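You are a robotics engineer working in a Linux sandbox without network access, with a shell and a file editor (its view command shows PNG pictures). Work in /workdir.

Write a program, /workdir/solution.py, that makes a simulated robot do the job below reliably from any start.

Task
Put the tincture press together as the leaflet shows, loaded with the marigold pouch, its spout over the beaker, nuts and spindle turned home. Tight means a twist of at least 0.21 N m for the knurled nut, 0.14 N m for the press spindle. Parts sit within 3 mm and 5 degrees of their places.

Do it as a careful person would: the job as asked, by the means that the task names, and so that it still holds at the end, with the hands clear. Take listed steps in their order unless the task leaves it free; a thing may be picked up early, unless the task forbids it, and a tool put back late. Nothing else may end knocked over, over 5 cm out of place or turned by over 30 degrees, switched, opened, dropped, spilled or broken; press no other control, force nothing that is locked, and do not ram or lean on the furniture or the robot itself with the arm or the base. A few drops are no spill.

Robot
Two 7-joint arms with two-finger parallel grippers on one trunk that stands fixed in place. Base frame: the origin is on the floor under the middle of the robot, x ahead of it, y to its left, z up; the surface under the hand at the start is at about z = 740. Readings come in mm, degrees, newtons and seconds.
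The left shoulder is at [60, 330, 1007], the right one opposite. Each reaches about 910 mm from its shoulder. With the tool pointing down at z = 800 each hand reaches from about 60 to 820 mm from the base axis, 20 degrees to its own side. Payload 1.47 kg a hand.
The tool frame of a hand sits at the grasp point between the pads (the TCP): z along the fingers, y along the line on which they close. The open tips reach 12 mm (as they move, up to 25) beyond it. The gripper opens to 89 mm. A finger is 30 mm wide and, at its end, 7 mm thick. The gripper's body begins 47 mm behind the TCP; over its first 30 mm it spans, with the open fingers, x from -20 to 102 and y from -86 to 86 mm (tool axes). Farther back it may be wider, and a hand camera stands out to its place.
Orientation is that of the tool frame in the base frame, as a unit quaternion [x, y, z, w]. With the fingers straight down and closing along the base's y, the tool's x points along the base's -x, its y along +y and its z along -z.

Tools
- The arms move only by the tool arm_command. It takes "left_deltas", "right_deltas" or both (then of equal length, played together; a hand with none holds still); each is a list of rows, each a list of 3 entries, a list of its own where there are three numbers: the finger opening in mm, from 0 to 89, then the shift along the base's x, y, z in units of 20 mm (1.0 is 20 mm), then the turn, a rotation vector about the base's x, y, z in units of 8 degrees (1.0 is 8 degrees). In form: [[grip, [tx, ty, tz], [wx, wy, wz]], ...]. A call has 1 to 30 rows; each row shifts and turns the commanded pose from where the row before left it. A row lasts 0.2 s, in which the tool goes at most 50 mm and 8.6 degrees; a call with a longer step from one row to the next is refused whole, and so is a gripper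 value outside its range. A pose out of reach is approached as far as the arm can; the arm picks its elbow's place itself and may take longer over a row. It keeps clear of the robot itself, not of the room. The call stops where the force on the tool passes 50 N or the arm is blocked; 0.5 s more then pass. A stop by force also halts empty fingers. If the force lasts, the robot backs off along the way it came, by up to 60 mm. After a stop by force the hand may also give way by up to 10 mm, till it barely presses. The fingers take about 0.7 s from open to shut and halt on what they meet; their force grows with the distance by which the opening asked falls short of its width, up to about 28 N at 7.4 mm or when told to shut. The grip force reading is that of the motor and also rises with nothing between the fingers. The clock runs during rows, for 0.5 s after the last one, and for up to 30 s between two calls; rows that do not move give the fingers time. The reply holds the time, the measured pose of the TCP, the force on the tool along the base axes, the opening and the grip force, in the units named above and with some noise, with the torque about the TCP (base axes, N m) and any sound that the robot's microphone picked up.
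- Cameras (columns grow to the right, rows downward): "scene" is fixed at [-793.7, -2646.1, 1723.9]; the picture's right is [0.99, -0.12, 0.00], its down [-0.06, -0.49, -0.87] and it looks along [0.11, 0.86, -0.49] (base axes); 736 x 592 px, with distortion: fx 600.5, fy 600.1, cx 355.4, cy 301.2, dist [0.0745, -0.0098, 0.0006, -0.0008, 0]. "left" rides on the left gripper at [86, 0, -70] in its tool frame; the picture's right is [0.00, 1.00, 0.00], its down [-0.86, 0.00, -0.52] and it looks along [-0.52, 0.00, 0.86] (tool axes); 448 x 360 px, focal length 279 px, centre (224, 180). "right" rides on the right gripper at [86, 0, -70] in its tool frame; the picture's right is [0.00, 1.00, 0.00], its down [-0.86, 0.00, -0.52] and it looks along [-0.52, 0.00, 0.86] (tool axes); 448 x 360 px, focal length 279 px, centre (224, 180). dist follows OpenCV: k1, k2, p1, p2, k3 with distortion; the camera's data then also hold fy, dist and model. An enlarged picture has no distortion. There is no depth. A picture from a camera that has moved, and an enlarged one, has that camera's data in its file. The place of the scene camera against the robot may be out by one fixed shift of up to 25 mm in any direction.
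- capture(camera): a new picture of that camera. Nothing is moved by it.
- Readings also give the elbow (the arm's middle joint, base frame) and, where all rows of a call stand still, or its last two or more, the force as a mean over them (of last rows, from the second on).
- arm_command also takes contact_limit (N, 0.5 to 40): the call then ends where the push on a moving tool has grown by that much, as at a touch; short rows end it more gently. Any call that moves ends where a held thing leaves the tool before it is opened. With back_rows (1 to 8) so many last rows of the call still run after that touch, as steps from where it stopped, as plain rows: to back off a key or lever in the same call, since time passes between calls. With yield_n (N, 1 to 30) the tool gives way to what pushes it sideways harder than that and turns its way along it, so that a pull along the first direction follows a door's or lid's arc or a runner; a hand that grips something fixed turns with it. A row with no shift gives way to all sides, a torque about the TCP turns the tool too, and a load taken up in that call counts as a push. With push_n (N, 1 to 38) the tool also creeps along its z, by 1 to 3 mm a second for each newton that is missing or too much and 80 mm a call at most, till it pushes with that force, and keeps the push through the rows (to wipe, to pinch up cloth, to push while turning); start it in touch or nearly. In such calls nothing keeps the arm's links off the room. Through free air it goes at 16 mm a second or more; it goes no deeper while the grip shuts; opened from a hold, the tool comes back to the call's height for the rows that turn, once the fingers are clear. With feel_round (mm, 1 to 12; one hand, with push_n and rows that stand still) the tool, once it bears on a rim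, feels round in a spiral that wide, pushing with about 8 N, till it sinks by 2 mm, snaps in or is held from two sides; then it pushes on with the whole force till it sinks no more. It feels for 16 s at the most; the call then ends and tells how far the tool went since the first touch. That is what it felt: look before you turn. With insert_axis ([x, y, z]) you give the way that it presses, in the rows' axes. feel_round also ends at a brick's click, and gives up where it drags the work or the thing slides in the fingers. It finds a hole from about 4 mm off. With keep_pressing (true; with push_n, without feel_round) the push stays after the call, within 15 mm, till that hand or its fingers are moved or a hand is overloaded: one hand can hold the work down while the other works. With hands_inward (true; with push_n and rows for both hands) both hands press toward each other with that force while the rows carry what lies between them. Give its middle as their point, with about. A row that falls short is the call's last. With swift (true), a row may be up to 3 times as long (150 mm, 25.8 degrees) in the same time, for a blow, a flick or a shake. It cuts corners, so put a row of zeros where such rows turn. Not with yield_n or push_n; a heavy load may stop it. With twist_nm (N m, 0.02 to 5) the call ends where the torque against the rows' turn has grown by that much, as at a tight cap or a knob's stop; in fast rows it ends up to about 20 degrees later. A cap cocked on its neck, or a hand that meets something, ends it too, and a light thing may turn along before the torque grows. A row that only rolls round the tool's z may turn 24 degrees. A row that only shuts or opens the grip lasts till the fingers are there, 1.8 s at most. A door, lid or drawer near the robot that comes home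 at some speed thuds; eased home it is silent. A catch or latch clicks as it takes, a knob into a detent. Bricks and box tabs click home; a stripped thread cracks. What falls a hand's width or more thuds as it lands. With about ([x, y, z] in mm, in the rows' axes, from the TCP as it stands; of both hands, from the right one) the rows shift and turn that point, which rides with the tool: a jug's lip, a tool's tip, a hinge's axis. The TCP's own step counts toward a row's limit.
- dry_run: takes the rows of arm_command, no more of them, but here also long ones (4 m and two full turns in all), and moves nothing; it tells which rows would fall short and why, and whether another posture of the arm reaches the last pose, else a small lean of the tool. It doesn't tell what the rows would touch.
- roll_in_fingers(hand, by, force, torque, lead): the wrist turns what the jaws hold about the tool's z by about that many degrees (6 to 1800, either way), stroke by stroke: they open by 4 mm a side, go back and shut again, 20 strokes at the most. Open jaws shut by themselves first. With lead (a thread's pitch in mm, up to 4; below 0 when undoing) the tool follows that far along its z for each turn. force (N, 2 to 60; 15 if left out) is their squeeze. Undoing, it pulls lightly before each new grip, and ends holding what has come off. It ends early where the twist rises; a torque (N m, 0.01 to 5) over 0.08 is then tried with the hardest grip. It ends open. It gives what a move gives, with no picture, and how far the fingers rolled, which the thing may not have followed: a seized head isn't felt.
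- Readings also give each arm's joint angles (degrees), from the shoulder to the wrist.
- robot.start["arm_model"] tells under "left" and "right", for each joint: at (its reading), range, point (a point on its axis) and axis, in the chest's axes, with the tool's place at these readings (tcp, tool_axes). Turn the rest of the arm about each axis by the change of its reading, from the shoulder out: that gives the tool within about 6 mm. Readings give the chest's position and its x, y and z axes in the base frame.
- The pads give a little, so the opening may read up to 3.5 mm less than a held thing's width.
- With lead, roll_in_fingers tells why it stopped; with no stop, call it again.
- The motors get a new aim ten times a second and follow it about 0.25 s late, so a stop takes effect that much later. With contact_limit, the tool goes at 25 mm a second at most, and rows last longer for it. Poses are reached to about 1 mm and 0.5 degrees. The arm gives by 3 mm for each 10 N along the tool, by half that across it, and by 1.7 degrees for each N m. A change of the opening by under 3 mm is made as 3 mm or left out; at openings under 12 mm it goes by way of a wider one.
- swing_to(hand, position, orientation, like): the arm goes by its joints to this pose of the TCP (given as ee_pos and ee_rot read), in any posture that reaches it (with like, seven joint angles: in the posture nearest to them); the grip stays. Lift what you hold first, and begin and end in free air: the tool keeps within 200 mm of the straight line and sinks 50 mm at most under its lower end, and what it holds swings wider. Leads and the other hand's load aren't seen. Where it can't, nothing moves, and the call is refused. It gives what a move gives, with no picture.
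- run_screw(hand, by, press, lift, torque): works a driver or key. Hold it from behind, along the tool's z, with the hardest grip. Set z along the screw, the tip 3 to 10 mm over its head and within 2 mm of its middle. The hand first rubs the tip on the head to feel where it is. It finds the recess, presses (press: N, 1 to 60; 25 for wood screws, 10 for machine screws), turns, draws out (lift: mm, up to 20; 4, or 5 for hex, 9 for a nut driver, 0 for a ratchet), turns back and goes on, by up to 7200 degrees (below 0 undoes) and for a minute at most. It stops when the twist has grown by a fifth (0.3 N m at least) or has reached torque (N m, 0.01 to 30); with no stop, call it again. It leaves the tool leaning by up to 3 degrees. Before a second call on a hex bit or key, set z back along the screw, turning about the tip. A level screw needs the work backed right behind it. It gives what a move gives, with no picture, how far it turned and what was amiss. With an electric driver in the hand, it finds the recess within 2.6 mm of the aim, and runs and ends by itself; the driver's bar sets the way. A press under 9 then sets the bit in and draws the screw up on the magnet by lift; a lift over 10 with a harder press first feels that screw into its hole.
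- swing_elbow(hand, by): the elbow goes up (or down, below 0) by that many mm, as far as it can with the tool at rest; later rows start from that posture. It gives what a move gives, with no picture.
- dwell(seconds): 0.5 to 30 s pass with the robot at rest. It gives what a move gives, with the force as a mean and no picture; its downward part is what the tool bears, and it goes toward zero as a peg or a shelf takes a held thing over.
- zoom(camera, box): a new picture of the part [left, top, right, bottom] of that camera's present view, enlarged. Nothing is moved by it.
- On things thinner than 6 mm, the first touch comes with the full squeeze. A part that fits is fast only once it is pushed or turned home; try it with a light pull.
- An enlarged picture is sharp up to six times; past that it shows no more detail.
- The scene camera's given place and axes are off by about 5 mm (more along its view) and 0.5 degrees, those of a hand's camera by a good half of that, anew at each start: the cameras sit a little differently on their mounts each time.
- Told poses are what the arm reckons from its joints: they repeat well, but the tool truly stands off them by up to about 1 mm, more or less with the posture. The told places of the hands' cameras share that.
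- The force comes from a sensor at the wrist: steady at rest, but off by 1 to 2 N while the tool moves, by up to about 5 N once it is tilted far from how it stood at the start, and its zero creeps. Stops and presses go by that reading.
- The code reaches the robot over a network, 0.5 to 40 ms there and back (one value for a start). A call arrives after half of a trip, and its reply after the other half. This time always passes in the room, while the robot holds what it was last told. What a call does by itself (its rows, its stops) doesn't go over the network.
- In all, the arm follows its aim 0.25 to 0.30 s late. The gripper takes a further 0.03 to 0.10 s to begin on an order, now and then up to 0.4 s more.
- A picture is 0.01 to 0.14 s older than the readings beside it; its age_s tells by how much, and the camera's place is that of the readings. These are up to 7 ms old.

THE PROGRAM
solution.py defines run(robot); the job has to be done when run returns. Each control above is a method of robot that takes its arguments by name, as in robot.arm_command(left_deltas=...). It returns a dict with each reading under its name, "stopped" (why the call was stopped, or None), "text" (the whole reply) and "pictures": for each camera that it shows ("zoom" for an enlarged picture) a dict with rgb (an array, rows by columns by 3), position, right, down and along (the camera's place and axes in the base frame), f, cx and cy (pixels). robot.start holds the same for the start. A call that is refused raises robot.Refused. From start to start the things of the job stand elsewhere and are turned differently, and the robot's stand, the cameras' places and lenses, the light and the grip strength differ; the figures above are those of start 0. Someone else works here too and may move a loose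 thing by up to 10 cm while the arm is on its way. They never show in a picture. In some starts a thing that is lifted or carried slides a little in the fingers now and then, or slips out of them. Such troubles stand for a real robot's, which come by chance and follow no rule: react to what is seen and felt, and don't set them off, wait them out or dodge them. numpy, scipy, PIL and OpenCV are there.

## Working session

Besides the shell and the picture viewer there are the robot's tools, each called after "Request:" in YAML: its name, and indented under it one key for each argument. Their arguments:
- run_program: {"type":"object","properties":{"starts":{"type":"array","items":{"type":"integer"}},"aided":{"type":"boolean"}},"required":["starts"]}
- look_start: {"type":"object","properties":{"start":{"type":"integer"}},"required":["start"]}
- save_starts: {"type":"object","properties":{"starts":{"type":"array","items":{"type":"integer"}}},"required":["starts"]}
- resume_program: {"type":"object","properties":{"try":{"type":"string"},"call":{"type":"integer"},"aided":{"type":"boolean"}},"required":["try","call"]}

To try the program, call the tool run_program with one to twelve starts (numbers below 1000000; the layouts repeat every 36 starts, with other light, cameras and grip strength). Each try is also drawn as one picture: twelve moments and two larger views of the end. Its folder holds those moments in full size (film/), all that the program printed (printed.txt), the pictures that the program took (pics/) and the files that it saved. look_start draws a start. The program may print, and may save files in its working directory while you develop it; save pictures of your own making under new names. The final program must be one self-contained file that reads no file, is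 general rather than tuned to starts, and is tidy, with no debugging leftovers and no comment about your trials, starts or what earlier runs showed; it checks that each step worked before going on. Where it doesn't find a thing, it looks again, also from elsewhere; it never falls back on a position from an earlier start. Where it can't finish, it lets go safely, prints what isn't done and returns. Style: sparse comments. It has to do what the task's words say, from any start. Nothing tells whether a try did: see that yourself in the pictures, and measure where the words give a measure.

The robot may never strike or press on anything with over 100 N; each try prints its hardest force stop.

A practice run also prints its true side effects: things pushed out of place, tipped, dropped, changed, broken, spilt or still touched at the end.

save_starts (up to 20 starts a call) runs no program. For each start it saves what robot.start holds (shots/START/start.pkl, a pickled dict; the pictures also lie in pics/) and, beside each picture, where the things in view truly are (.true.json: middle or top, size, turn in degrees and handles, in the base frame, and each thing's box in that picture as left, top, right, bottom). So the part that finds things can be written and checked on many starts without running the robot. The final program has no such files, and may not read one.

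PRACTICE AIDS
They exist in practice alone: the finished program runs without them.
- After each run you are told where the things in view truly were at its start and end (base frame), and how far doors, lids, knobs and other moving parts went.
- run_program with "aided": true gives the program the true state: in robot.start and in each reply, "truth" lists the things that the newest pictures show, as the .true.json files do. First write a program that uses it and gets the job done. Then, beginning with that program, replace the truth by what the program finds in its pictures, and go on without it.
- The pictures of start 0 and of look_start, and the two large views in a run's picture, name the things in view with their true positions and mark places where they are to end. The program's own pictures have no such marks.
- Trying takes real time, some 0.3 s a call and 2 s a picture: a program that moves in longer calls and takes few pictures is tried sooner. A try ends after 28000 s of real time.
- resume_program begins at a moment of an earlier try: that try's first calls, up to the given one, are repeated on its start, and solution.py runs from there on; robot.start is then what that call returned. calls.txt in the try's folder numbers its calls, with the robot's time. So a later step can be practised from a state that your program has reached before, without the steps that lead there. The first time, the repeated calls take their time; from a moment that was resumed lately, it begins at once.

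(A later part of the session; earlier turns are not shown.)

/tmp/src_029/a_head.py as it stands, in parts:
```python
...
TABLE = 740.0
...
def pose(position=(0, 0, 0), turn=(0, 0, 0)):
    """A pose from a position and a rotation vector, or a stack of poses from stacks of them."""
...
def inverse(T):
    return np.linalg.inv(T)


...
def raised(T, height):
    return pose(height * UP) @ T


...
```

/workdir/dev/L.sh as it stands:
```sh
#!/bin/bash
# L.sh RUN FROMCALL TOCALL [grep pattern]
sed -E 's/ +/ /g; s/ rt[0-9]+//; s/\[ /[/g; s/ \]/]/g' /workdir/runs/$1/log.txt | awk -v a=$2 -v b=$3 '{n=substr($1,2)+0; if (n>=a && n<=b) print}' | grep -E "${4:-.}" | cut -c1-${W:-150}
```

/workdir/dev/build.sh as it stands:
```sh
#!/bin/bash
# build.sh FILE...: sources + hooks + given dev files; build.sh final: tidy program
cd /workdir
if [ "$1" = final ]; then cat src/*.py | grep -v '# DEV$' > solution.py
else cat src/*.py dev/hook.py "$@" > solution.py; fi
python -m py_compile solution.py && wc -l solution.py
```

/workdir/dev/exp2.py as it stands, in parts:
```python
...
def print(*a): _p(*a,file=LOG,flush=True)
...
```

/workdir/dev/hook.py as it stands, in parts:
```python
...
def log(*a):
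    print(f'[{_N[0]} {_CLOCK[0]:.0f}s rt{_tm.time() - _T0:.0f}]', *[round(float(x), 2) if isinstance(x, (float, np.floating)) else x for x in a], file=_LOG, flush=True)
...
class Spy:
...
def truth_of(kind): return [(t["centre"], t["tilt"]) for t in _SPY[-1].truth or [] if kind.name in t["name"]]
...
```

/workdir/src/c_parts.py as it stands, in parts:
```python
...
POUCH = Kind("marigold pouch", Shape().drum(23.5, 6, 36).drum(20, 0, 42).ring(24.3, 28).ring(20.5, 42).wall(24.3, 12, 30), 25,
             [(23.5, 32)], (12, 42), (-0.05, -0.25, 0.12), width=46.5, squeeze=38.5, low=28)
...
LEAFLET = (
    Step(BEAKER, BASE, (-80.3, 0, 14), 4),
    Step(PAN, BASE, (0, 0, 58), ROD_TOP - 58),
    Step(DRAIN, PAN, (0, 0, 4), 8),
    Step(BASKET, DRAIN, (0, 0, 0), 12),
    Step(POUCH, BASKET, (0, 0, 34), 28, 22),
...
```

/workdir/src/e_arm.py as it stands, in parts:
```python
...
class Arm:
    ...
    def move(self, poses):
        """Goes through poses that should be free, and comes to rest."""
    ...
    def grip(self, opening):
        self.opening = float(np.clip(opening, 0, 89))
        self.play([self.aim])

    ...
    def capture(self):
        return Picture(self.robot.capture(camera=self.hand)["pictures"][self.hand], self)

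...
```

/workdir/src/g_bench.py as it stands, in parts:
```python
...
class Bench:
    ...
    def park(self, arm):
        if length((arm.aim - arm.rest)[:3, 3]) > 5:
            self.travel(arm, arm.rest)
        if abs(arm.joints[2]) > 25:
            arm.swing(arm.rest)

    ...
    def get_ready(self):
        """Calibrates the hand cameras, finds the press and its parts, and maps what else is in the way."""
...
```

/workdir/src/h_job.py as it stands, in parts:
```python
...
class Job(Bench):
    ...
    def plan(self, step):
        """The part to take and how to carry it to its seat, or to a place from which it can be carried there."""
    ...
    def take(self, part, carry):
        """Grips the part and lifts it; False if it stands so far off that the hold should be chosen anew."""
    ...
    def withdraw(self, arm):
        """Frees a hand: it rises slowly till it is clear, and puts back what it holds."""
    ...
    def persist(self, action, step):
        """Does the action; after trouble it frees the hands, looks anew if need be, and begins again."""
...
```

```bash
cd /workdir && ls runs | tail -20; for s in 72 73 75 76 77 78; do echo == $s; W=220 dev/L.sh 029_start$s 0 99999 "pouch" ; done; ls runs/029_start72 | head -80
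```

```text
025_start37
025_start39
025_start41
025_start45
025_start49
025_start50
026_start0
026_start4
027_start0
028_start0
029_start72
029_start73
029_start75
029_start76
029_start77
029_start78
030_start75
031_start75
032_start75
033_start75
== 72
[103 70s] spotted marigold pouch 0.61 [698.33 383.6 740.] 0.0
[255 278s] PLAN marigold pouch direct 15.61 left [-30. 5. 0.] [-53.06 5. 0.] [698.33 383.6 740.] [558.42 -79.11 836.33]
[267 287s] hover marigold pouch 0.66 [-1.25 0.68 0.] ERR [-0.9 1.3 0.] yaw 99.0 tilt 0/0.0 true [698. 383. 740.]
[273 296s] load marigold pouch 0.6 0.51 [-0.17 1.1 -0.05 -0.02 -0.07 -0.] ERR [-1.1 2.1 -0.1] yaw 99.0 tilt 0/0.2 true [698. 384. 785.]
[277 300s] load marigold pouch 0.56 0.43 [0.37 -0.04 -0.07 -0.03 -0.06 0.] ERR [-0.9 1.6 -0.5] yaw 76.0 tilt 0/0.1 true [529. -41. 972.]
[281 306s] load marigold pouch 0.6 0.62 [0.18 0.03 -0.07 0.01 -0.04 0.] ERR [0.3 1.5 -0.5] yaw 76.0 tilt 0/0.1 true [558. -81. 890.]
[287 315s] LEFT marigold pouch 0.75 [0.82 0.68 0. 0. 0. -0.] ERR [0.1 0.8 0.8] yaw 76.0 tilt 0/0.0 true [559. -80. 814.]
== 73
[103 67s] spotted marigold pouch 0.7 [529.76 371.29 740.] 0.0
[243 254s] PLAN marigold pouch direct 16.04 left [-60. 5. 0.] [-50.02 5. 0.] [529.76 371.29 740.] [559.5 -29.97 835.64]
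[255 264s] hover marigold pouch 0.5 [1.99 -0.71 0.] ERR [0.7 -1.4 0.] yaw -127.0 tilt 0/0.0 true [531. 372. 740.]
[261 272s] load marigold pouch 0.6 0.45 [-1.02 0.06 -0.1 0.01 -0.2 -0.] ERR [-0.1 0.8 -0.] yaw -127.0 tilt 0/0.2 true [531. 372. 785.]
[265 276s] load marigold pouch 0.59 0.36 [-0.26 0.49 -0.18 -0.04 -0.16 0.] ERR [0. 1.3 -0.9] yaw -117.0 tilt 0/0.1 true [527. 7. 972.]
[269 282s] load marigold pouch 0.6 0.44 [0.25 -0.47 -0.08 -0.02 -0.07 0.] ERR [-0.3 1.1 0.1] yaw -117.0 tilt 0/0.1 true [559. -31. 888.]
[275 291s] LEFT marigold pouch 0.78 [-0.61 -1.12 -0. 0. 0. -0.] ERR [0.6 1.6 -0.4] yaw -118.0 tilt 0/0.0 true [557. -32. 814.]
== 75
[103 70s] spotted marigold pouch 0.68 [797.16 357.67 740.] 0.0
[251 280s] PLAN marigold pouch direct 20.19 left [0. 15. 0.] [-59.92 15. 0.] [797.16 357.67 740.] [658.28 -29.51 835.96]
[267 300s] hover marigold pouch 0.67 [-0.58 -0.2 0.] ERR [-1.4 0.5 0.] yaw -138.0 tilt 0/0.0 true [798. 357. 740.]
[273 309s] load marigold pouch 0.58 0.54 [0.48 -0.43 0.05 0.03 -0.09 -0.] ERR [-0.7 0.2 -0.] yaw -138.0 tilt 0/0.3 true [798. 357. 786.]
[277 312s] load marigold pouch 0.6 0.54 [-0.04 0.15 0.01 0.08 -0.06 0.] ERR [-0.9 0.4 0.8] yaw 162.0 tilt 0/0.4 true [634. 13. 970.]
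[281 318s] load marigold pouch 0.62 0.6 [1.01 -0.68 0.01 0.09 0.02 -0.] ERR [-0.9 -0.2 0.1] yaw 162.0 tilt 0/0.2 true [659. -30. 888.]
[287 327s] LEFT marigold pouch 0.79 [-0.78 3.4 -0. 0. 0. 0.] ERR [-0.4 1.3 -0.6] yaw 165.0 tilt 0/0.0 true [661. -28. 814.]
== 76
[103 70s] spotted marigold pouch 0.67 [537.69 264.21 740.] 0.0
[261 235s] spotted marigold pouch 0.71 [538.57 264.51 740.] 0.0
[398 315s] spotted marigold pouch 0.68 [537.94 264.28 740.] 0.0
[472 364s] spotted marigold pouch 0.66 [538.29 264.88 740.] 0.0
[607 444s] spotted marigold pouch 0.7 [538.17 264.27 740.] 0.0
[684 497s] spotted marigold pouch 0.67 [538.19 265.29 740.] 0.0
== 77
[103 71s] spotted marigold pouch 0.7 [632.75 309.68 740.] 0.0
[243 261s] PLAN marigold pouch direct 14.86 left [-40. 5. 0.] [-49.75 5. 0.] [632.75 309.68 740.] [608.48 68.93 835.94]
[259 279s] hover marigold pouch 0.63 [-1.92 0.03 0.] ERR [-0.2 -0.3 0.] yaw -96.0 tilt 0/0.0 true [631. 310. 740.]
[265 287s] load marigold pouch 0.61 0.66 [-0.65 -0.5 0.04 -0.05 -0.05 0.] ERR [-1.3 0.3 0.1] yaw -96.0 tilt 0/0.1 true [631. 309. 785.]
[269 291s] load marigold pouch 0.58 0.4 [0.31 -0.01 0.01 0. -0.04 0.] ERR [-0.8 0.1 0.7] yaw -106.0 tilt 0/0.4 true [577. 106. 971.]
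[273 297s] load marigold pouch 0.58 0.52 [0.27 0.5 -0.02 0.04 -0.06 0.] ERR [-0.4 1. -0.1] yaw -106.0 tilt 0/0.4 true [610. 68. 889.]
[279 306s] LEFT marigold pouch 0.8 [-1.06 -2.89 -0. 0. 0. 0.] ERR [0. 0.6 0.1] yaw -105.0 tilt 0/0.0 true [606. 67. 814.]
== 78
[103 67s] spotted marigold pouch 0.63 [588.18 192.22 740.] 0.0
[248 260s] PLAN marigold pouch direct 15.24 left [-50. 5. 0.] [-50.5 5. 0.] [588.18 192.22 740.] [557.04 -30.28 835.23]
[260 269s] hover marigold pouch 0.64 [0.6 -1.17 0.] ERR [-1.2 -0.9 0.] yaw 16.0 tilt 0/0.0 true [590. 192. 740.]
[263 274s] TROUBLE Lost('the marigold pouch is not where it was') [('marigold pouch', [655.0, 118.0, 761.0], 0)]
[324 299s] spotted marigold pouch 0.6 [654. 117.61 740.] 0.0
[324 299s] PLAN marigold pouch direct 15.73 left [30. 5. 0.] [-50.57 5. 0.] [654. 117.61 740.] [557.43 -30.6 835.14]
[340 324s] hover marigold pouch 0.67 [-0.36 -1.28 0.] ERR [-1.4 -1.7 0.] yaw 20.0 tilt 0/0.0 true [655. 118. 740.]
[346 332s] load marigold pouch 0.59 0.46 [1. -0.09 0. -0.01 -0.09 -0.] ERR [-0.6 -0.4 0.1] yaw 20.0 tilt 0/0.2 true [655. 117. 785.]
[350 336s] load marigold pouch 0.59 0.56 [-0.14 -0.57 -0.01 -0.03 -0.08 0.] ERR [-0.9 0. 1.] yaw -60.0 tilt 0/0.3 true [526. 8. 971.]
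[354 342s] load marigold pouch 0.58 0.65 [0.1 0.03 0.03 0. -0.1 -0.] ERR [-1.2 -0.6 0.2] yaw -60.0 tilt 0/0.1 true [559. -29. 888.]
[360 351s] LEFT marigold pouch 0.76 [-0.52 3.32 -0. 0. 0. -0.] ERR [-1.5 0.8 -0.6] yaw -60.0 tilt 0/0.0 true [561. -28. 814.]
calls.txt
film
film.png
k001_110_far.pkl
k002_110_far.pkl
k003_113_seat.pkl
k004_113_seat.pkl
k005_119_hover.pkl
k006_122_low.pkl
k007_125_load.pkl
k008_128_still.pkl
k009_129_load.pkl
k010_134_load.pkl
k011_142_left.pkl
k012_150_far.pkl
k013_150_far.pkl
k014_150_far.pkl
k015_154_seat.pkl
k016_154_seat.pkl
k017_154_seat.pkl
k018_154_seat.pkl
k019_160_hover.pkl
k020_163_low.pkl
k021_166_load.pkl
k022_170_still.pkl
k023_171_load.pkl
k024_183_left.pkl
k025_188_far.pkl
k026_188_far.pkl
k027_191_seat.pkl
k028_191_seat.pkl
k029_195_hover.pkl
k030_198_low.pkl
k031_201_load.pkl
k032_204_still.pkl
k033_205_load.pkl
k034_210_load.pkl
k035_219_left.pkl
k036_226_far.pkl
k037_226_far.pkl
k038_229_seat.pkl
k039_229_seat.pkl
k040_233_hover.pkl
k041_236_low.pkl
k042_239_load.pkl
k043_242_still.pkl
k044_243_load.pkl
k045_247_load.pkl
k046_255_left.pkl
k047_260_far.pkl
k048_260_far.pkl
k049_263_seat.pkl
k050_263_seat.pkl
k051_267_hover.pkl
k052_270_low.pkl
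k053_273_load.pkl
k054_276_still.pkl
k055_277_load.pkl
k056_281_load.pkl
k057_287_left.pkl
k058_292_far.pkl
k059_292_far.pkl
k060_295_seat.pkl
k061_295_seat.pkl
k062_299_hover.pkl
k063_302_low.pkl
k064_305_load.pkl
k065_308_still.pkl
k066_309_load.pkl
k067_313_load.pkl
k068_319_left.pkl
k069_326_far.pkl
k070_326_far.pkl
k071_329_seat.pkl
k072_329_seat.pkl
k073_335_hover.pkl
k074_338_low.pkl
k075_341_load.pkl
k076_344_still.pkl
k077_345_load.pkl
```

```bash
cd /workdir && cat >> src/h_job.py <<'EOF'

    def clear_hands(self):
        for arm in self.arms:
            try:
                if self.press:
                    self.withdraw(arm)
                self.park(arm)
            except (Trouble, self.robot.Refused) as trouble:
                print(f"The {arm.hand} hand is not put away: {trouble}")
EOF
cat > src/i_run.py <<'EOF'


def run(robot):
    job, steps = Job(robot), list(LEAFLET)
    try:
        job.get_ready()
        while steps:
            job.persist(job.fit, steps[0])
            if steps[0].pitch:
                job.persist(job.screw, steps[0])
            del steps[0]
        print("The press is put together.")
    except (Trouble, robot.Refused) as trouble:
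        print(f"Stopped: {trouble}. Not done: {', '.join(step.kind.name for step in steps)}.")
    finally:
        job.clear_hands()
EOF
cat > dev/e4.py <<'EOF'
import traceback
def run(robot):
    job = Job(Spy(robot))
    try:
        job.get_ready()
        step = LEAFLET[4]
        def true():
            arm.capture(); return np.array(truth_of(POUCH)[0][0])
        plans = [[55.5], [41.5, 44.5, 47.5, 55.5], [89], [47.5, 55.5], [44, 89], [49, 55.5]]
        for k in range(18):
            part, carry, direct = job.plan(step)
            arm = carry.arm
            if not job.take(part, carry): continue
            place = arm.source
            arm.move([raised(place, 22) @ inverse(arm.grasp)])
            before = true(); tool = arm.tool
            arm.load = None
            gs = []
            for g in plans[k % 6]:
                arm.grip(g); gs.append(arm.gap)
            arm.move([raised(arm.aim, 40)])
            after = true()
            part.place = pose((*after[:2], TABLE)); job.loose.append(part)
            log('DROP', plans[k % 6], gs, (after - before) @ tool[:3, :3])
    except Exception:
        log('FAIL', traceback.format_exc())
EOF
dev/build.sh dev/e4.py
```

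```text
1731 solution.py
```

Request:
run_program:
  starts: [75,77,78]
  aided: true

```text
start 75: the program ran to its end; ended at 69 s after 103 calls; force stops 0; side effects: none; picture: runs/034_start75/film.png
truly, at the start (base frame, mm): small beaker middle [606.0, -188.0, 759.0], turned -94.0 degrees; juice pan middle [584.0, 227.0, 750.0], turned 91.0 degrees; press basket middle [729.0, 165.0, 771.0], turned 117.0 degrees; marigold pouch middle [798.0, 357.0, 761.0], turned -138.0 degrees; pressing plate middle [453.0, 45.0, 752.0], turned -172.0 degrees; spacer tube middle [688.0, -205.0, 804.0], turned -90.0 degrees; spacer tube middle [688.0, -260.0, 804.0], turned -90.0 degrees; crossbar middle [779.0, -230.0, 752.0], turned 56.0 degrees; handwheel middle [829.0, -400.0, 750.0], turned 80.0 degrees; knurled nut middle [549.0, -210.0, 748.0], turned 12.0 degrees; knurled nut middle [429.0, -226.0, 748.0], turned -115.0 degrees; press spindle middle [688.0, -330.0, 802.0], turned -90.0 degrees; press base middle [626.0, -30.0, 846.0], turned -90.0 degrees
truly, at the end (base frame, mm): small beaker middle [606.0, -188.0, 759.0], turned -94.0 degrees; juice pan middle [584.0, 227.0, 750.0], turned 91.0 degrees; drain plate middle [713.0, 330.0, 746.0], turned -107.0 degrees; press basket middle [729.0, 165.0, 771.0], turned 117.0 degrees; marigold pouch middle [798.0, 357.0, 761.0], turned -138.0 degrees; pressing plate middle [453.0, 45.0, 752.0], turned -172.0 degrees; spacer tube middle [688.0, -205.0, 804.0], turned -90.0 degrees; spacer tube middle [688.0, -260.0, 804.0], turned -90.0 degrees; crossbar middle [779.0, -230.0, 752.0], turned 56.0 degrees; handwheel middle [829.0, -400.0, 750.0], turned 80.0 degrees; knurled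 nut middle [549.0, -210.0, 748.0], turned 12.0 degrees; knurled nut middle [429.0, -226.0, 748.0], turned -115.0 degrees; press spindle middle [688.0, -330.0, 802.0], turned -90.0 degrees; press base middle [626.0, -30.0, 846.0], turned -90.0 degrees

start 77: the program ran to its end; ended at 70 s after 103 calls; force stops 0; side effects: none; picture: runs/034_start77/film.png
truly, at the start (base frame, mm): small beaker middle [541.0, -113.0, 759.0], turned -135.0 degrees; juice pan middle [487.0, 325.0, 750.0], turned -174.0 degrees; drain plate middle [732.0, 176.0, 746.0], turned 134.0 degrees; press basket middle [525.0, 511.0, 771.0], turned 74.0 degrees; marigold pouch middle [631.0, 310.0, 761.0], turned -96.0 degrees; pressing plate middle [412.0, 116.0, 752.0], turned -75.0 degrees; spacer tube middle [638.0, -105.0, 804.0], turned -90.0 degrees; spacer tube middle [638.0, -160.0, 804.0], turned -90.0 degrees; crossbar middle [558.0, -356.0, 752.0], turned -2.0 degrees; handwheel middle [515.0, -255.0, 750.0], turned 123.0 degrees; knurled nut middle [682.0, -100.0, 748.0], turned -53.0 degrees; knurled nut middle [443.0, -90.0, 748.0], turned 10.0 degrees; press spindle middle [638.0, -230.0, 802.0], turned -90.0 degrees; press base middle [576.0, 70.0, 846.0], turned -90.0 degrees; yarrow jar middle [941.0, -357.0, 805.0], turned -82.0 degrees
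truly, at the end (base frame, mm): small beaker middle [541.0, -113.0, 759.0], turned -135.0 degrees; juice pan middle [487.0, 325.0, 750.0], turned -174.0 degrees; drain plate middle [732.0, 176.0, 746.0], turned 134.0 degrees; press basket middle [525.0, 511.0, 771.0], turned 74.0 degrees; marigold pouch middle [631.0, 310.0, 761.0], turned -96.0 degrees; pressing plate middle [412.0, 116.0, 752.0], turned -75.0 degrees; spacer tube middle [638.0, -105.0, 804.0], turned -90.0 degrees; spacer tube middle [638.0, -160.0, 804.0], turned -90.0 degrees; crossbar middle [558.0, -356.0, 752.0], turned -2.0 degrees; handwheel middle [515.0, -255.0, 750.0], turned 123.0 degrees; knurled nut middle [682.0, -100.0, 748.0], turned -53.0 degrees; knurled nut middle [443.0, -90.0, 748.0], turned 10.0 degrees; press spindle middle [638.0, -230.0, 802.0], turned -90.0 degrees; press base middle [576.0, 70.0, 846.0], turned -90.0 degrees

start 78: the program ran to its end; ended at 67 s after 103 calls; force stops 0; side effects: none; picture: runs/034_start78/film.png
truly, at the start (base frame, mm): small beaker middle [369.0, -271.0, 759.0], turned -169.0 degrees; juice pan middle [392.0, 190.0, 750.0], turned 60.0 degrees; drain plate middle [661.0, 109.0, 746.0], turned 9.0 degrees; press basket middle [756.0, 264.0, 771.0], turned 44.0 degrees; marigold pouch middle [590.0, 192.0, 761.0], turned 16.0 degrees; pressing plate middle [327.0, 33.0, 752.0], turned 125.0 degrees; spacer tube middle [588.0, -205.0, 804.0], turned -90.0 degrees; spacer tube middle [588.0, -260.0, 804.0], turned -90.0 degrees; crossbar middle [655.0, -320.0, 752.0], turned -77.0 degrees; handwheel middle [424.0, -400.0, 750.0], turned 26.0 degrees; knurled nut middle [358.0, -155.0, 748.0], turned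 94.0 degrees; knurled nut middle [537.0, -214.0, 748.0], turned 75.0 degrees; press spindle middle [588.0, -330.0, 802.0], turned -90.0 degrees; press base middle [526.0, -30.0, 846.0], turned -90.0 degrees
truly, at the end (base frame, mm): small beaker middle [369.0, -271.0, 759.0], turned -169.0 degrees; juice pan middle [392.0, 190.0, 750.0], turned 60.0 degrees; drain plate middle [661.0, 109.0, 746.0], turned 9.0 degrees; press basket middle [756.0, 264.0, 771.0], turned 44.0 degrees; marigold pouch middle [590.0, 192.0, 761.0], turned 16.0 degrees; pressing plate middle [327.0, 33.0, 752.0], turned 125.0 degrees; spacer tube middle [588.0, -205.0, 804.0], turned -90.0 degrees; spacer tube middle [588.0, -260.0, 804.0], turned -90.0 degrees; crossbar middle [655.0, -320.0, 752.0], turned -77.0 degrees; handwheel middle [424.0, -400.0, 750.0], turned 26.0 degrees; knurled nut middle [358.0, -155.0, 748.0], turned 94.0 degrees; knurled nut middle [537.0, -214.0, 748.0], turned 75.0 degrees; press spindle middle [588.0, -330.0, 802.0], turned -90.0 degrees; press base middle [526.0, -30.0, 846.0], turned -90.0 degrees
```

```bash
cd /workdir && tail -22 runs/034_start75/log.txt
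```

```text
[103 69s rt69] spotted spacer tube 0.77 [ 687.13 -204.73  748.  ] 0.0
[103 69s rt69] spotted handwheel 0.75 [ 828.62 -399.63  740.  ] 80.5
[103 69s rt69] spotted knurled nut 0.74 [ 427.92 -225.81  740.  ] 0.0
[103 69s rt69] spotted pressing plate 0.72 [452.36  44.98 740.  ] 0.0
[103 69s rt69] spotted marigold pouch 0.68 [797.26 357.49 740.  ] 0.0
[103 69s rt69] spotted press spindle 0.65 [ 687.5  -329.88  744.  ] 0.0
[103 69s rt69] spotted beaker 0.64 [ 606.06 -188.74  740.  ] 0.0
[103 69s rt69] SURVEY missing [] odd {}
[103 69s rt69] FAIL Traceback (most recent call last):
  File "solution.py", line 1716, in run
    part, carry, direct = job.plan(step)
                          ~~~~~~~~^^^^^^
  File "solution.py", line 1308, in plan
    target = Station(self.arms, kind, grips[0], self.seat(step), prisms, 9, self.rise(step))
                                                ~~~~~~~~~^^^^^^
  File "solution.py", line 1290, in seat
    return self.onto(step).place @ pose(step.seat)
           ~~~~~~~~~^^^^^^
  File "solution.py", line 1287, in onto
    return next(part for part in self.press if part.kind is step.onto)
StopIteration
```

```bash
cd /workdir && sed -i 's/step = LEAFLET\[4\]/step = Step(POUCH, BASE, (0, 0, 96), 28, 22)/' dev/e4.py && dev/build.sh dev/e4.py
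```

```text
1731 solution.py
```

Request:
run_program:
  starts: [75,77,78]
  aided: true

```text
start 75: the program ran to its end; ended at 443 s after 420 calls; force stops 0; side effects: none; picture: runs/035_start75/film.png
truly, at the start (base frame, mm): small beaker middle [606.0, -188.0, 759.0], turned -94.0 degrees; juice pan middle [584.0, 227.0, 750.0], turned 91.0 degrees; press basket middle [729.0, 165.0, 771.0], turned 117.0 degrees; marigold pouch middle [798.0, 357.0, 761.0], turned -138.0 degrees; pressing plate middle [453.0, 45.0, 752.0], turned -172.0 degrees; spacer tube middle [688.0, -205.0, 804.0], turned -90.0 degrees; spacer tube middle [688.0, -260.0, 804.0], turned -90.0 degrees; crossbar middle [779.0, -230.0, 752.0], turned 56.0 degrees; handwheel middle [829.0, -400.0, 750.0], turned 80.0 degrees; knurled nut middle [549.0, -210.0, 748.0], turned 12.0 degrees; knurled nut middle [429.0, -226.0, 748.0], turned -115.0 degrees; press spindle middle [688.0, -330.0, 802.0], turned -90.0 degrees; press base middle [626.0, -30.0, 846.0], turned -90.0 degrees
truly, at the end (base frame, mm): small beaker middle [606.0, -188.0, 759.0], turned -94.0 degrees; juice pan middle [584.0, 227.0, 750.0], turned 91.0 degrees; drain plate middle [713.0, 330.0, 746.0], turned -107.0 degrees; press basket middle [729.0, 165.0, 771.0], turned 117.0 degrees; marigold pouch middle [773.0, 328.0, 761.0], turned -130.0 degrees; spacer tube middle [688.0, -205.0, 804.0], turned -90.0 degrees; spacer tube middle [688.0, -260.0, 804.0], turned -90.0 degrees; crossbar middle [779.0, -230.0, 752.0], turned 56.0 degrees; handwheel middle [829.0, -400.0, 750.0], turned 80.0 degrees; knurled nut middle [549.0, -210.0, 748.0], turned 12.0 degrees; knurled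 nut middle [429.0, -226.0, 748.0], turned -115.0 degrees; press spindle middle [688.0, -330.0, 802.0], turned -90.0 degrees; sage jar middle [991.0, 476.0, 805.0], turned -88.0 degrees; press base middle [626.0, -30.0, 846.0], turned -90.0 degrees

start 77: the program ran to its end; ended at 126 s after 147 calls; force stops 0; side effects: none; picture: runs/035_start77/film.png
truly, at the start (base frame, mm): small beaker middle [541.0, -113.0, 759.0], turned -135.0 degrees; juice pan middle [487.0, 325.0, 750.0], turned -174.0 degrees; drain plate middle [732.0, 176.0, 746.0], turned 134.0 degrees; press basket middle [525.0, 511.0, 771.0], turned 74.0 degrees; marigold pouch middle [631.0, 310.0, 761.0], turned -96.0 degrees; pressing plate middle [412.0, 116.0, 752.0], turned -75.0 degrees; spacer tube middle [638.0, -105.0, 804.0], turned -90.0 degrees; spacer tube middle [638.0, -160.0, 804.0], turned -90.0 degrees; crossbar middle [558.0, -356.0, 752.0], turned -2.0 degrees; handwheel middle [515.0, -255.0, 750.0], turned 123.0 degrees; knurled nut middle [682.0, -100.0, 748.0], turned -53.0 degrees; knurled nut middle [443.0, -90.0, 748.0], turned 10.0 degrees; press spindle middle [638.0, -230.0, 802.0], turned -90.0 degrees; press base middle [576.0, 70.0, 846.0], turned -90.0 degrees; yarrow jar middle [941.0, -357.0, 805.0], turned -82.0 degrees
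truly, at the end (base frame, mm): small beaker middle [541.0, -113.0, 759.0], turned -135.0 degrees; juice pan middle [487.0, 325.0, 750.0], turned -174.0 degrees; drain plate middle [732.0, 176.0, 746.0], turned 134.0 degrees; press basket middle [525.0, 511.0, 771.0], turned 74.0 degrees; marigold pouch middle [629.0, 307.0, 761.0], turned -99.0 degrees; pressing plate middle [412.0, 116.0, 752.0], turned -75.0 degrees; spacer tube middle [638.0, -105.0, 804.0], turned -90.0 degrees; spacer tube middle [638.0, -160.0, 804.0], turned -90.0 degrees; crossbar middle [558.0, -356.0, 752.0], turned -2.0 degrees; handwheel middle [515.0, -255.0, 750.0], turned 123.0 degrees; knurled nut middle [443.0, -90.0, 748.0], turned 10.0 degrees; press spindle middle [638.0, -230.0, 802.0], turned -90.0 degrees; press base middle [576.0, 70.0, 846.0], turned -90.0 degrees; leaflet middle [923.0, 122.0, 873.0], turned -89.0 degrees; sage jar middle [941.0, 576.0, 805.0], turned -88.0 degrees

start 78: the program ran to its end; ended at 85 s after 109 calls; force stops 0; side effects: none; picture: runs/035_start78/film.png
truly, at the start (base frame, mm): small beaker middle [369.0, -271.0, 759.0], turned -169.0 degrees; juice pan middle [392.0, 190.0, 750.0], turned 60.0 degrees; drain plate middle [661.0, 109.0, 746.0], turned 9.0 degrees; press basket middle [756.0, 264.0, 771.0], turned 44.0 degrees; marigold pouch middle [590.0, 192.0, 761.0], turned 16.0 degrees; pressing plate middle [327.0, 33.0, 752.0], turned 125.0 degrees; spacer tube middle [588.0, -205.0, 804.0], turned -90.0 degrees; spacer tube middle [588.0, -260.0, 804.0], turned -90.0 degrees; crossbar middle [655.0, -320.0, 752.0], turned -77.0 degrees; handwheel middle [424.0, -400.0, 750.0], turned 26.0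 degrees; knurled nut middle [358.0, -155.0, 748.0], turned 94.0 degrees; knurled nut middle [537.0, -214.0, 748.0], turned 75.0 degrees; press spindle middle [588.0, -330.0, 802.0], turned -90.0 degrees; press base middle [526.0, -30.0, 846.0], turned -90.0 degrees
truly, at the end (base frame, mm): small beaker middle [369.0, -271.0, 759.0], turned -169.0 degrees; juice pan middle [392.0, 190.0, 750.0], turned 60.0 degrees; drain plate middle [661.0, 109.0, 746.0], turned 9.0 degrees; press basket middle [756.0, 264.0, 771.0], turned 44.0 degrees; marigold pouch middle [503.0, 154.0, 761.0], turned 17.0 degrees; pressing plate middle [327.0, 33.0, 752.0], turned 125.0 degrees; spacer tube middle [588.0, -205.0, 804.0], turned -90.0 degrees; spacer tube middle [588.0, -260.0, 804.0], turned -90.0 degrees; crossbar middle [655.0, -320.0, 752.0], turned -77.0 degrees; handwheel middle [424.0, -400.0, 750.0], turned 26.0 degrees; knurled nut middle [358.0, -155.0, 748.0], turned 94.0 degrees; knurled nut middle [537.0, -214.0, 748.0], turned 75.0 degrees; press spindle middle [588.0, -330.0, 802.0], turned -90.0 degrees; press base middle [526.0, -30.0, 846.0], turned -90.0 degrees; leaflet middle [869.0, -80.0, 873.0], turned -89.0 degrees; sage jar middle [891.0, 476.0, 805.0], turned -88.0 degrees
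```

```bash
cd /workdir && for s in 75 77 78; do echo == $s; W=200 dev/L.sh 035_start$s 103 99999 "DROP|FAIL|Error|Lost|Trouble"; done
```

```text
== 75
[118 96s] DROP [55.5] [55.6] [-5.74 5.01 21.24]
[136 113s] DROP [41.5, 44.5, 47.5, 55.5] [46.8, 46.8, 47.2, 55.2] [-5.33 1.01 20.31]
[153 133s] DROP [89] [88.4] [-6.66 4.97 21.]
[171 154s] DROP [47.5, 55.5] [48.0, 56.0] [-8.37 -4.02 19.49]
[189 175s] DROP [44, 89] [46.4, 88.8] [-6.68 -0.04 20.98]
[207 195s] DROP [49, 55.5] [48.4, 55.6] [-6.64 4.91 21.02]
[224 214s] DROP [55.5] [55.2] [-9.57 4.01 20.21]
[244 238s] DROP [41.5, 44.5, 47.5, 55.5] [46.4, 46.4, 47.2, 55.2] [-5.76 -0.08 21.23]
[261 258s] DROP [89] [88.4] [-9.56 4.03 20.21]
[279 280s] DROP [47.5, 55.5] [47.6, 55.6] [-6.89 1.1 21.96]
[297 300s] DROP [44, 89] [46.4, 88.4] [-6.68 1.06 20.98]
[315 321s] DROP [49, 55.5] [48.4, 55.6] [-8.87 0.1 21.43]
[332 343s] DROP [55.5] [55.2] [-7.86 0.05 21.71]
[352 365s] DROP [41.5, 44.5, 47.5, 55.5] [46.4, 46.4, 47.2, 55.2] [-5.65 0.02 21.26]
[369 385s] DROP [89] [88.8] [-7.02 -0.81 21.93]
[388 412s] DROP [47.5, 55.5] [47.6, 55.6] [-6.23 1.39 21.1]
[404 428s] DROP [44, 89] [46.4, 88.8] [-6.81 0.45 21.99]
[420 443s] DROP [49, 55.5] [49.6, 55.6] [-6.28 -0.82 22.13]
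== 77
[120 98s] DROP [55.5] [55.6] [-0.96 0.96 22.]
[138 116s] DROP [41.5, 44.5, 47.5, 55.5] [47.5, 47.5, 48.0, 55.9] [-1. -0.05 23.]
[147 126s] FAIL Traceback (most recent call last):
== 78
[109 85s] FAIL Traceback (most recent call last):
```

```bash
cd /workdir && for s in 77 78; do echo == $s; tail -22 runs/035_start$s/log.txt | cut -c1-200; done
```

```text
== 77
[128 106s rt103] grip 47.5 22.1 [0.17 0.08 0.37] grasp [ 0.05  0.   -0.02] y 0.42
[130 108s rt106] load marigold pouch 0.63 0.53 [-0.3   0.03 -0.02 -0.   -0.13  0.  ] ERR [-0.1  0.2  0.1] yaw -98.0 tilt 0/0.2 true [630. 308. 785.]
[138 116s rt112] DROP [41.5, 44.5, 47.5, 55.5] [47.5, 47.5, 48.0, 55.9] [-1.   -0.05 23.  ]
[138 116s rt112] PLAN marigold pouch direct 6.12 left 46.5 [-10.  -0.   0.] [-49.99  -0.     0.  ] [629. 308. 740.] [608.3   69.64 837.58]
[142 118s rt114] hover marigold pouch 0.65 [-0.24 -0.38  0.  ] ERR [-0.2 -0.4  0. ] yaw -99.0 tilt 0/0.0 true [629. 308. 740.]
[145 122s rt117] low 0.6 [0.22 0.21 0.  ] ERR [-0.  -0.2  0. ] yaw -99.0 tilt 0/0.0 true [629. 308. 740.]
[146 124s rt118] grip 48.0 27.8 [0.13 0.14 0.24] grasp [0.12 0.   0.32] y -0.08
[147 126s rt120] STOP stopped in row 9 (left hand): the held thing left the tool; the commanded pose is now the measured one
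[147 126s rt120] FAIL Traceback (most recent call last):
  File "solution.py", line 1718, in run
    if not job.take(part, carry): continue
           ~~~~~~~~^^^^^^^^^^^^^
  File "solution.py", line 1407, in take
    if arm.probe(kind.lift, 12):
       ~~~~~~~~~^^^^^^^^^^^^^^^
  File "solution.py", line 864, in probe
    if distance < 0.5 or self.play([raised(self.aim, np.sign(rise) * step) for step in steps[1:]], contact_limit=limit):
                         ~~~~~~~~~^^^^^^^^^^^^^^^^^^^^^^^^^^^^^^^^^^^^^^^^^^^^^^^^^^^^^^^^^^^^^^^^^^^^^^^^^^^^^^^^^^^^^
  File "solution.py", line 830, in play
    raise Lost(f"the {part.kind.name} slipped from the fingers")
<run_path>.Lost: the marigold pouch slipped from the fingers

== 78
[103 68s rt72] spotted press basket 0.82 [754.44 263.72 740.  ] 0.0
[103 68s rt72] spotted drain plate 0.81 [659.04 109.82 740.  ] 0.0
[103 68s rt72] spotted knurled nut 0.77 [ 535.76 -214.11  740.  ] 0.0
[103 68s rt72] spotted pressing plate 0.77 [325.77  33.62 740.  ] 0.0
[103 68s rt72] spotted handwheel 0.71 [ 423.6  -399.78  740.  ] 26.61
[103 68s rt72] spotted spacer tube 0.7 [ 587.28 -205.16  748.  ] 0.0
[103 68s rt72] spotted press spindle 0.66 [ 587.43 -329.74  744.  ] 0.0
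[103 68s rt72] spotted beaker 0.65 [ 368.7  -270.71  740.  ] 0.0
[103 68s rt72] spotted marigold pouch 0.65 [588.4  192.69 740.  ] 0.0
[103 68s rt72] spotted spacer tube 0.62 [ 587.41 -260.05  748.  ] 0.0
[103 68s rt72] spotted knurled nut 0.56 [ 356.45 -154.96  740.  ] 0.0
[103 68s rt72] SURVEY missing [] odd {}
[103 68s rt73] PLAN marigold pouch direct 6.28 left 46.5 [-50.   5.   0.] [-49.97   5.     0.  ] [588.4  192.69 740.  ] [557.04 -29.81 835.95]
[109 85s rt83] hover marigold pouch -0.01 [-0.05  0.01  0.  ] ERR [85.4 38.7  0. ] yaw 17.0 tilt 0/0.0 true [503. 154. 740.]
[109 85s rt83] FAIL Traceback (most recent call last):
  File "solution.py", line 1718, in run
    if not job.take(part, carry): continue
           ~~~~~~~~^^^^^^^^^^^^^
  File "solution.py", line 1383, in take
    raise Lost(f"the {kind.name} is not where it was")
<run_path>.Lost: the marigold pouch is not where it was
```

Request:
run_program:
  starts: [110,115,116,118,119,126,130,141]
  aided: true

```text
start 110: the program ran to its end; ended at 614 s after 1000 calls; force stops 0; side effects: none; picture: runs/036_start110/film.png
truly, at the start (base frame, mm): small beaker middle [502.0, -93.0, 759.0], turned 104.0 degrees; juice pan middle [574.0, 269.0, 750.0], turned -14.0 degrees; drain plate middle [843.0, -86.0, 746.0], turned -37.0 degrees; press basket middle [522.0, 42.0, 771.0], turned -83.0 degrees; marigold pouch middle [769.0, 346.0, 761.0], turned -152.0 degrees; pressing plate middle [779.0, 201.0, 752.0], turned -157.0 degrees; spacer tube middle [738.0, -205.0, 804.0], turned -90.0 degrees; spacer tube middle [738.0, -260.0, 804.0], turned -90.0 degrees; crossbar middle [836.0, -252.0, 752.0], turned 108.0 degrees; handwheel middle [631.0, -269.0, 750.0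], turned 105.0 degrees; knurled nut middle [760.0, -401.0, 748.0], turned 165.0 degrees; knurled nut middle [473.0, -231.0, 748.0], turned -130.0 degrees; press spindle middle [738.0, -330.0, 802.0], turned -90.0 degrees; press base middle [676.0, -30.0, 846.0], turned -90.0 degrees
truly, at the end (base frame, mm): small beaker middle [627.0, -30.0, 773.0], turned -9.0 degrees; juice pan middle [684.0, -27.0, 808.0], turned -97.0 degrees; drain plate middle [843.0, -86.0, 746.0], turned -37.0 degrees; press basket middle [522.0, 42.0, 771.0], turned -83.0 degrees; marigold pouch middle [769.0, 346.0, 761.0], turned -152.0 degrees; pressing plate middle [779.0, 201.0, 752.0], turned -157.0 degrees; spacer tube middle [738.0, -205.0, 804.0], turned -90.0 degrees; spacer tube middle [738.0, -260.0, 804.0], turned -90.0 degrees; crossbar middle [836.0, -252.0, 752.0], turned 108.0 degrees; handwheel middle [631.0, -269.0, 750.0], turned 105.0 degrees; knurled nut middle [760.0, -401.0, 748.0], turned 165.0 degrees; knurled nut middle [473.0, -231.0, 748.0], turned -130.0 degrees; press spindle middle [738.0, -330.0, 802.0], turned -90.0 degrees

start 115: the program ran to its end; ended at 551 s after 1048 calls; force stops 0; side effects: none; picture: runs/036_start115/film.png
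truly, at the start (base frame, mm): small beaker middle [485.0, 33.0, 759.0], turned -168.0 degrees; juice pan middle [560.0, 304.0, 750.0], turned 67.0 degrees; drain plate middle [495.0, 107.0, 746.0], turned 96.0 degrees; press basket middle [718.0, 136.0, 771.0], turned -39.0 degrees; marigold pouch middle [757.0, 328.0, 761.0], turned -173.0 degrees; pressing plate middle [813.0, 211.0, 752.0], turned 15.0 degrees; spacer tube middle [738.0, -205.0, 804.0], turned -90.0 degrees; spacer tube middle [738.0, -260.0, 804.0], turned -90.0 degrees; crossbar middle [634.0, -267.0, 752.0], turned 96.0 degrees; handwheel middle [732.0, -472.0, 750.0], turned 50.0 degrees; knurled nut middle [793.0, -114.0, 748.0], turned 72.0 degrees; knurled nut middle [475.0, -176.0, 748.0], turned -23.0 degrees; press spindle middle [738.0, -330.0, 802.0], turned -90.0 degrees; press base middle [676.0, -30.0, 846.0], turned -90.0 degrees
truly, at the end (base frame, mm): small beaker middle [544.0, 14.0, 761.0], turned -108.0 degrees; juice pan middle [560.0, 304.0, 750.0], turned 67.0 degrees; drain plate middle [495.0, 107.0, 746.0], turned 96.0 degrees; press basket middle [718.0, 136.0, 771.0], turned -39.0 degrees; marigold pouch middle [757.0, 328.0, 761.0], turned -173.0 degrees; pressing plate middle [813.0, 211.0, 752.0], turned 15.0 degrees; spacer tube middle [738.0, -205.0, 804.0], turned -90.0 degrees; spacer tube middle [738.0, -260.0, 804.0], turned -90.0 degrees; crossbar middle [634.0, -267.0, 752.0], turned 96.0 degrees; handwheel middle [732.0, -472.0, 750.0], turned 50.0 degrees; knurled nut middle [793.0, -114.0, 748.0], turned 72.0 degrees; knurled nut middle [475.0, -176.0, 748.0], turned -23.0 degrees; press spindle middle [738.0, -330.0, 802.0], turned -90.0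 degrees

start 116: the program ran to its end; ended at 1509 s after 1048 calls; force stops 0; side effects: none; picture: runs/036_start116/film.png
truly, at the start (base frame, mm): small beaker middle [620.0, -76.0, 759.0], turned 1.0 degrees; juice pan middle [682.0, 520.0, 750.0], turned -12.0 degrees; drain plate middle [667.0, 274.0, 746.0], turned -111.0 degrees; press basket middle [671.0, 367.0, 771.0], turned 69.0 degrees; marigold pouch middle [465.0, 444.0, 761.0], turned -83.0 degrees; pressing plate middle [540.0, 269.0, 752.0], turned 80.0 degrees; spacer tube middle [688.0, -55.0, 804.0], turned -90.0 degrees; spacer tube middle [688.0, -110.0, 804.0], turned -90.0 degrees; crossbar middle [746.0, -281.0, 752.0], turned 10.0 degrees; handwheel middle [504.0, -128.0, 750.0], turned -49.0 degrees; knurled nut middle [480.0, 17.0, 748.0], turned 98.0 degrees; knurled nut middle [490.0, 160.0, 748.0], turned 29.0 degrees; press spindle middle [688.0, -180.0, 802.0], turned -90.0 degrees; press base middle [626.0, 120.0, 846.0], turned -90.0 degrees
truly, at the end (base frame, mm): small beaker middle [579.0, 121.0, 773.0], turned 70.0 degrees; juice pan middle [646.0, 120.0, 808.0], turned -90.0 degrees; press basket middle [658.0, 119.0, 833.0], turned 9.0 degrees; marigold pouch middle [656.0, 119.0, 835.0], turned 116.0 degrees; pressing plate middle [658.0, 120.0, 868.0], turned 19.0 degrees; spacer tube middle [658.0, 191.0, 859.0], turned -99.0 degrees; spacer tube middle [657.0, 49.0, 859.0], turned -129.0 degrees; crossbar middle [657.0, 121.0, 927.0], turned -90.0 degrees; handwheel middle [658.0, 120.0, 978.0], turned -28.0 degrees; knurled nut middle [658.0, 192.0, 939.0], turned 113.0 degrees; knurled nut middle [658.0, 48.0, 939.0], turned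 54.0 degrees; press spindle middle [657.0, 121.0, 927.0], turned -117.0 degrees

start 118: the program ran to its end; ended at 1671 s after 1293 calls; force stops 0; side effects: none; picture: runs/036_start118/film.png
truly, at the start (base frame, mm): small beaker middle [674.0, -144.0, 759.0], turned -48.0 degrees; juice pan middle [607.0, 313.0, 750.0], turned -175.0 degrees; drain plate middle [672.0, 186.0, 746.0], turned -59.0 degrees; press basket middle [717.0, 464.0, 771.0], turned -95.0 degrees; marigold pouch middle [824.0, 184.0, 761.0], turned 8.0 degrees; pressing plate middle [500.0, 46.0, 752.0], turned 142.0 degrees; spacer tube middle [738.0, -155.0, 804.0], turned -90.0 degrees; spacer tube middle [738.0, -210.0, 804.0], turned -90.0 degrees; crossbar middle [849.0, -253.0, 752.0], turned -102.0 degrees; handwheel middle [572.0, -239.0, 750.0], turned -152.0 degrees; knurled nut middle [549.0, 148.0, 748.0], turned -59.0 degrees; knurled nut middle [467.0, -236.0, 748.0], turned 106.0 degrees; press spindle middle [738.0, -280.0, 802.0], turned -90.0 degrees; press base middle [676.0, 20.0, 846.0], turned -90.0 degrees
truly, at the end (base frame, mm): small beaker middle [628.0, 22.0, 773.0], turned -68.0 degrees; juice pan middle [696.0, 20.0, 808.0], turned -91.0 degrees; press basket middle [707.0, 20.0, 833.0], turned -166.0 degrees; pressing plate middle [708.0, 20.0, 868.0], turned 41.0 degrees; spacer tube middle [707.0, -52.0, 859.0], turned -138.0 degrees; spacer tube middle [709.0, 92.0, 859.0], turned -139.0 degrees; crossbar middle [707.0, 20.0, 927.0], turned -91.0 degrees; handwheel middle [707.0, 20.0, 978.0], turned -96.0 degrees; knurled nut middle [707.0, -52.0, 939.0], turned -37.0 degrees; knurled nut middle [708.0, 92.0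, 939.0], turned 90.0 degrees; press spindle middle [707.0, 20.0, 927.0], turned -97.0 degrees

start 119: the program ran to its end; ended at 1061 s after 910 calls; force stops 0; side effects: none; picture: runs/036_start119/film.png
truly, at the start (base frame, mm): small beaker middle [755.0, -285.0, 759.0], turned -120.0 degrees; juice pan middle [518.0, 147.0, 750.0], turned -176.0 degrees; drain plate middle [486.0, 18.0, 746.0], turned 158.0 degrees; press basket middle [782.0, 345.0, 771.0], turned 57.0 degrees; marigold pouch middle [675.0, 164.0, 761.0], turned -159.0 degrees; pressing plate middle [767.0, -127.0, 752.0], turned 114.0 degrees; spacer tube middle [688.0, -255.0, 804.0], turned -90.0 degrees; spacer tube middle [688.0, -310.0, 804.0], turned -90.0 degrees; crossbar middle [615.0, -392.0, 752.0], turned 94.0 degrees; handwheel middle [489.0, -352.0, 750.0], turned 36.0 degrees; knurled nut middle [459.0, -226.0, 748.0], turned -18.0 degrees; knurled nut middle [878.0, -250.0, 748.0], turned -156.0 degrees; press spindle middle [688.0, -380.0, 802.0], turned -90.0 degrees; press base middle [626.0, -80.0, 846.0], turned -90.0 degrees
truly, at the end (base frame, mm): small beaker middle [579.0, -80.0, 773.0], turned -120.0 degrees; juice pan middle [646.0, -81.0, 808.0], turned -90.0 degrees; press basket middle [657.0, -82.0, 833.0], turned -3.0 degrees; marigold pouch middle [654.0, -82.0, 835.0], turned -127.0 degrees; pressing plate middle [657.0, -82.0, 868.0], turned 103.0 degrees; spacer tube middle [658.0, -8.0, 859.0], turned -128.0 degrees; spacer tube middle [658.0, -153.0, 859.0], turned -138.0 degrees; crossbar middle [658.0, -81.0, 927.0], turned 90.0 degrees; handwheel middle [489.0, -352.0, 750.0], turned 36.0 degrees; knurled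 nut middle [658.0, -8.0, 939.0], turned 28.0 degrees; knurled nut middle [878.0, -250.0, 748.0], turned -156.0 degrees; press spindle middle [688.0, -380.0, 802.0], turned -90.0 degrees; press base middle [626.0, -80.0, 846.0], turned -90.0 degrees; leaflet middle [951.0, 11.0, 873.0], turned -96.0 degrees

start 126: the program ran to its end; ended at 1361 s after 1787 calls; force stops 0; side effects: none; picture: runs/036_start126/film.png
truly, at the start (base frame, mm): small beaker middle [551.0, 233.0, 759.0], turned 170.0 degrees; juice pan middle [541.0, 395.0, 750.0], turned -151.0 degrees; drain plate middle [764.0, 260.0, 746.0], turned 3.0 degrees; press basket middle [757.0, 169.0, 771.0], turned 12.0 degrees; marigold pouch middle [740.0, 381.0, 761.0], turned 27.0 degrees; pressing plate middle [487.0, 133.0, 752.0], turned -165.0 degrees; spacer tube middle [688.0, -155.0, 804.0], turned -90.0 degrees; spacer tube middle [688.0, -210.0, 804.0], turned -90.0 degrees; crossbar middle [697.0, -433.0, 752.0], turned -11.0 degrees; handwheel middle [461.0, -365.0, 750.0], turned -23.0 degrees; knurled nut middle [818.0, -166.0, 748.0], turned 34.0 degrees; knurled nut middle [445.0, -209.0, 748.0], turned -29.0 degrees; press spindle middle [688.0, -280.0, 802.0], turned -90.0 degrees; press base middle [626.0, 20.0, 846.0], turned -90.0 degrees
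truly, at the end (base frame, mm): small beaker middle [578.0, 20.0, 773.0], turned -180.0 degrees; juice pan middle [646.0, 20.0, 808.0], turned -90.0 degrees; press basket middle [658.0, 18.0, 833.0], turned -13.0 degrees; pressing plate middle [658.0, 18.0, 868.0], turned -105.0 degrees; spacer tube middle [658.0, 93.0, 859.0], turned -119.0 degrees; spacer tube middle [658.0, -51.0, 859.0], turned -127.0 degrees; crossbar middle [658.0, 20.0, 927.0], turned 90.0 degrees; handwheel middle [461.0, -365.0, 750.0], turned -23.0 degrees; knurled nut middle [431.0, -219.0, 754.0], turned -56.0 degrees; press spindle middle [688.0, -280.0, 802.0], turned -90.0 degrees

start 130: the program ran to its end; ended at 1590 s after 1127 calls; force stops 0; side effects: none; picture: runs/036_start130/film.png
truly, at the start (base frame, mm): small beaker middle [578.0, -98.0, 759.0], turned -134.0 degrees; juice pan middle [520.0, 454.0, 750.0], turned -149.0 degrees; drain plate middle [764.0, 138.0, 746.0], turned -33.0 degrees; press basket middle [550.0, 281.0, 771.0], turned -4.0 degrees; marigold pouch middle [732.0, 300.0, 761.0], turned 38.0 degrees; pressing plate middle [442.0, -125.0, 752.0], turned -14.0 degrees; spacer tube middle [688.0, -55.0, 804.0], turned -90.0 degrees; spacer tube middle [688.0, -110.0, 804.0], turned -90.0 degrees; crossbar middle [763.0, -156.0, 752.0], turned 99.0 degrees; handwheel middle [591.0, -246.0, 750.0], turned -37.0 degrees; knurled nut middle [501.0, 160.0, 748.0], turned 70.0 degrees; knurled nut middle [457.0, 101.0, 748.0], turned 155.0 degrees; press spindle middle [688.0, -180.0, 802.0], turned -90.0 degrees; press base middle [626.0, 120.0, 846.0], turned -90.0 degrees
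truly, at the end (base frame, mm): small beaker middle [578.0, 119.0, 773.0], turned -74.0 degrees; juice pan middle [646.0, 120.0, 808.0], turned -91.0 degrees; press basket middle [659.0, 119.0, 833.0], turned 22.0 degrees; pressing plate middle [659.0, 119.0, 868.0], turned 6.0 degrees; spacer tube middle [659.0, 192.0, 859.0], turned -92.0 degrees; spacer tube middle [658.0, 49.0, 859.0], turned -128.0 degrees; crossbar middle [658.0, 120.0, 927.0], turned -90.0 degrees; handwheel middle [658.0, 120.0, 978.0], turned -30.0 degrees; knurled nut middle [658.0, 48.0, 939.0], turned 92.0 degrees; knurled nut middle [658.0, 192.0, 939.0], turned 58.0 degrees; press spindle middle [658.0, 120.0, 927.0], turned -115.0 degrees

start 141: the program ran to its end; ended at 1045 s after 1412 calls; force stops 0; side effects: none; picture: runs/036_start141/film.png
truly, at the start (base frame, mm): small beaker middle [383.0, 103.0, 759.0], turned -164.0 degrees; juice pan middle [519.0, 420.0, 750.0], turned 104.0 degrees; drain plate middle [718.0, 246.0, 746.0], turned 140.0 degrees; press basket middle [722.0, 382.0, 771.0], turned -42.0 degrees; marigold pouch middle [700.0, 525.0, 761.0], turned -92.0 degrees; pressing plate middle [398.0, 249.0, 752.0], turned -80.0 degrees; spacer tube middle [638.0, -55.0, 804.0], turned -90.0 degrees; spacer tube middle [638.0, -110.0, 804.0], turned -90.0 degrees; crossbar middle [646.0, -12.0, 752.0], turned -176.0 degrees; handwheel middle [487.0, -112.0, 750.0], turned 105.0 degrees; knurled nut middle [450.0, 172.0, 748.0], turned 50.0 degrees; knurled nut middle [453.0, 85.0, 748.0], turned -175.0 degrees; press spindle middle [638.0, -180.0, 802.0], turned -90.0 degrees; press base middle [576.0, 120.0, 846.0], turned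 -90.0 degrees
truly, at the end (base frame, mm): small beaker middle [528.0, 121.0, 773.0], turned -144.0 degrees; juice pan middle [663.0, 110.0, 791.0], turned -143.0 degrees; drain plate middle [718.0, 246.0, 746.0], turned 140.0 degrees; press basket middle [722.0, 382.0, 771.0], turned -42.0 degrees; marigold pouch middle [700.0, 525.0, 761.0], turned -92.0 degrees; pressing plate middle [398.0, 249.0, 752.0], turned -80.0 degrees; spacer tube middle [638.0, -55.0, 804.0], turned -90.0 degrees; spacer tube middle [638.0, -110.0, 804.0], turned -90.0 degrees; crossbar middle [646.0, -12.0, 752.0], turned -176.0 degrees; handwheel middle [487.0, -112.0, 750.0], turned 105.0 degrees; knurled nut middle [450.0, 172.0, 748.0], turned 50.0 degrees; knurled nut middle [453.0, 85.0, 748.0], turned -175.0 degrees; press spindle middle [638.0, -180.0, 802.0], turned -90.0 degrees
```

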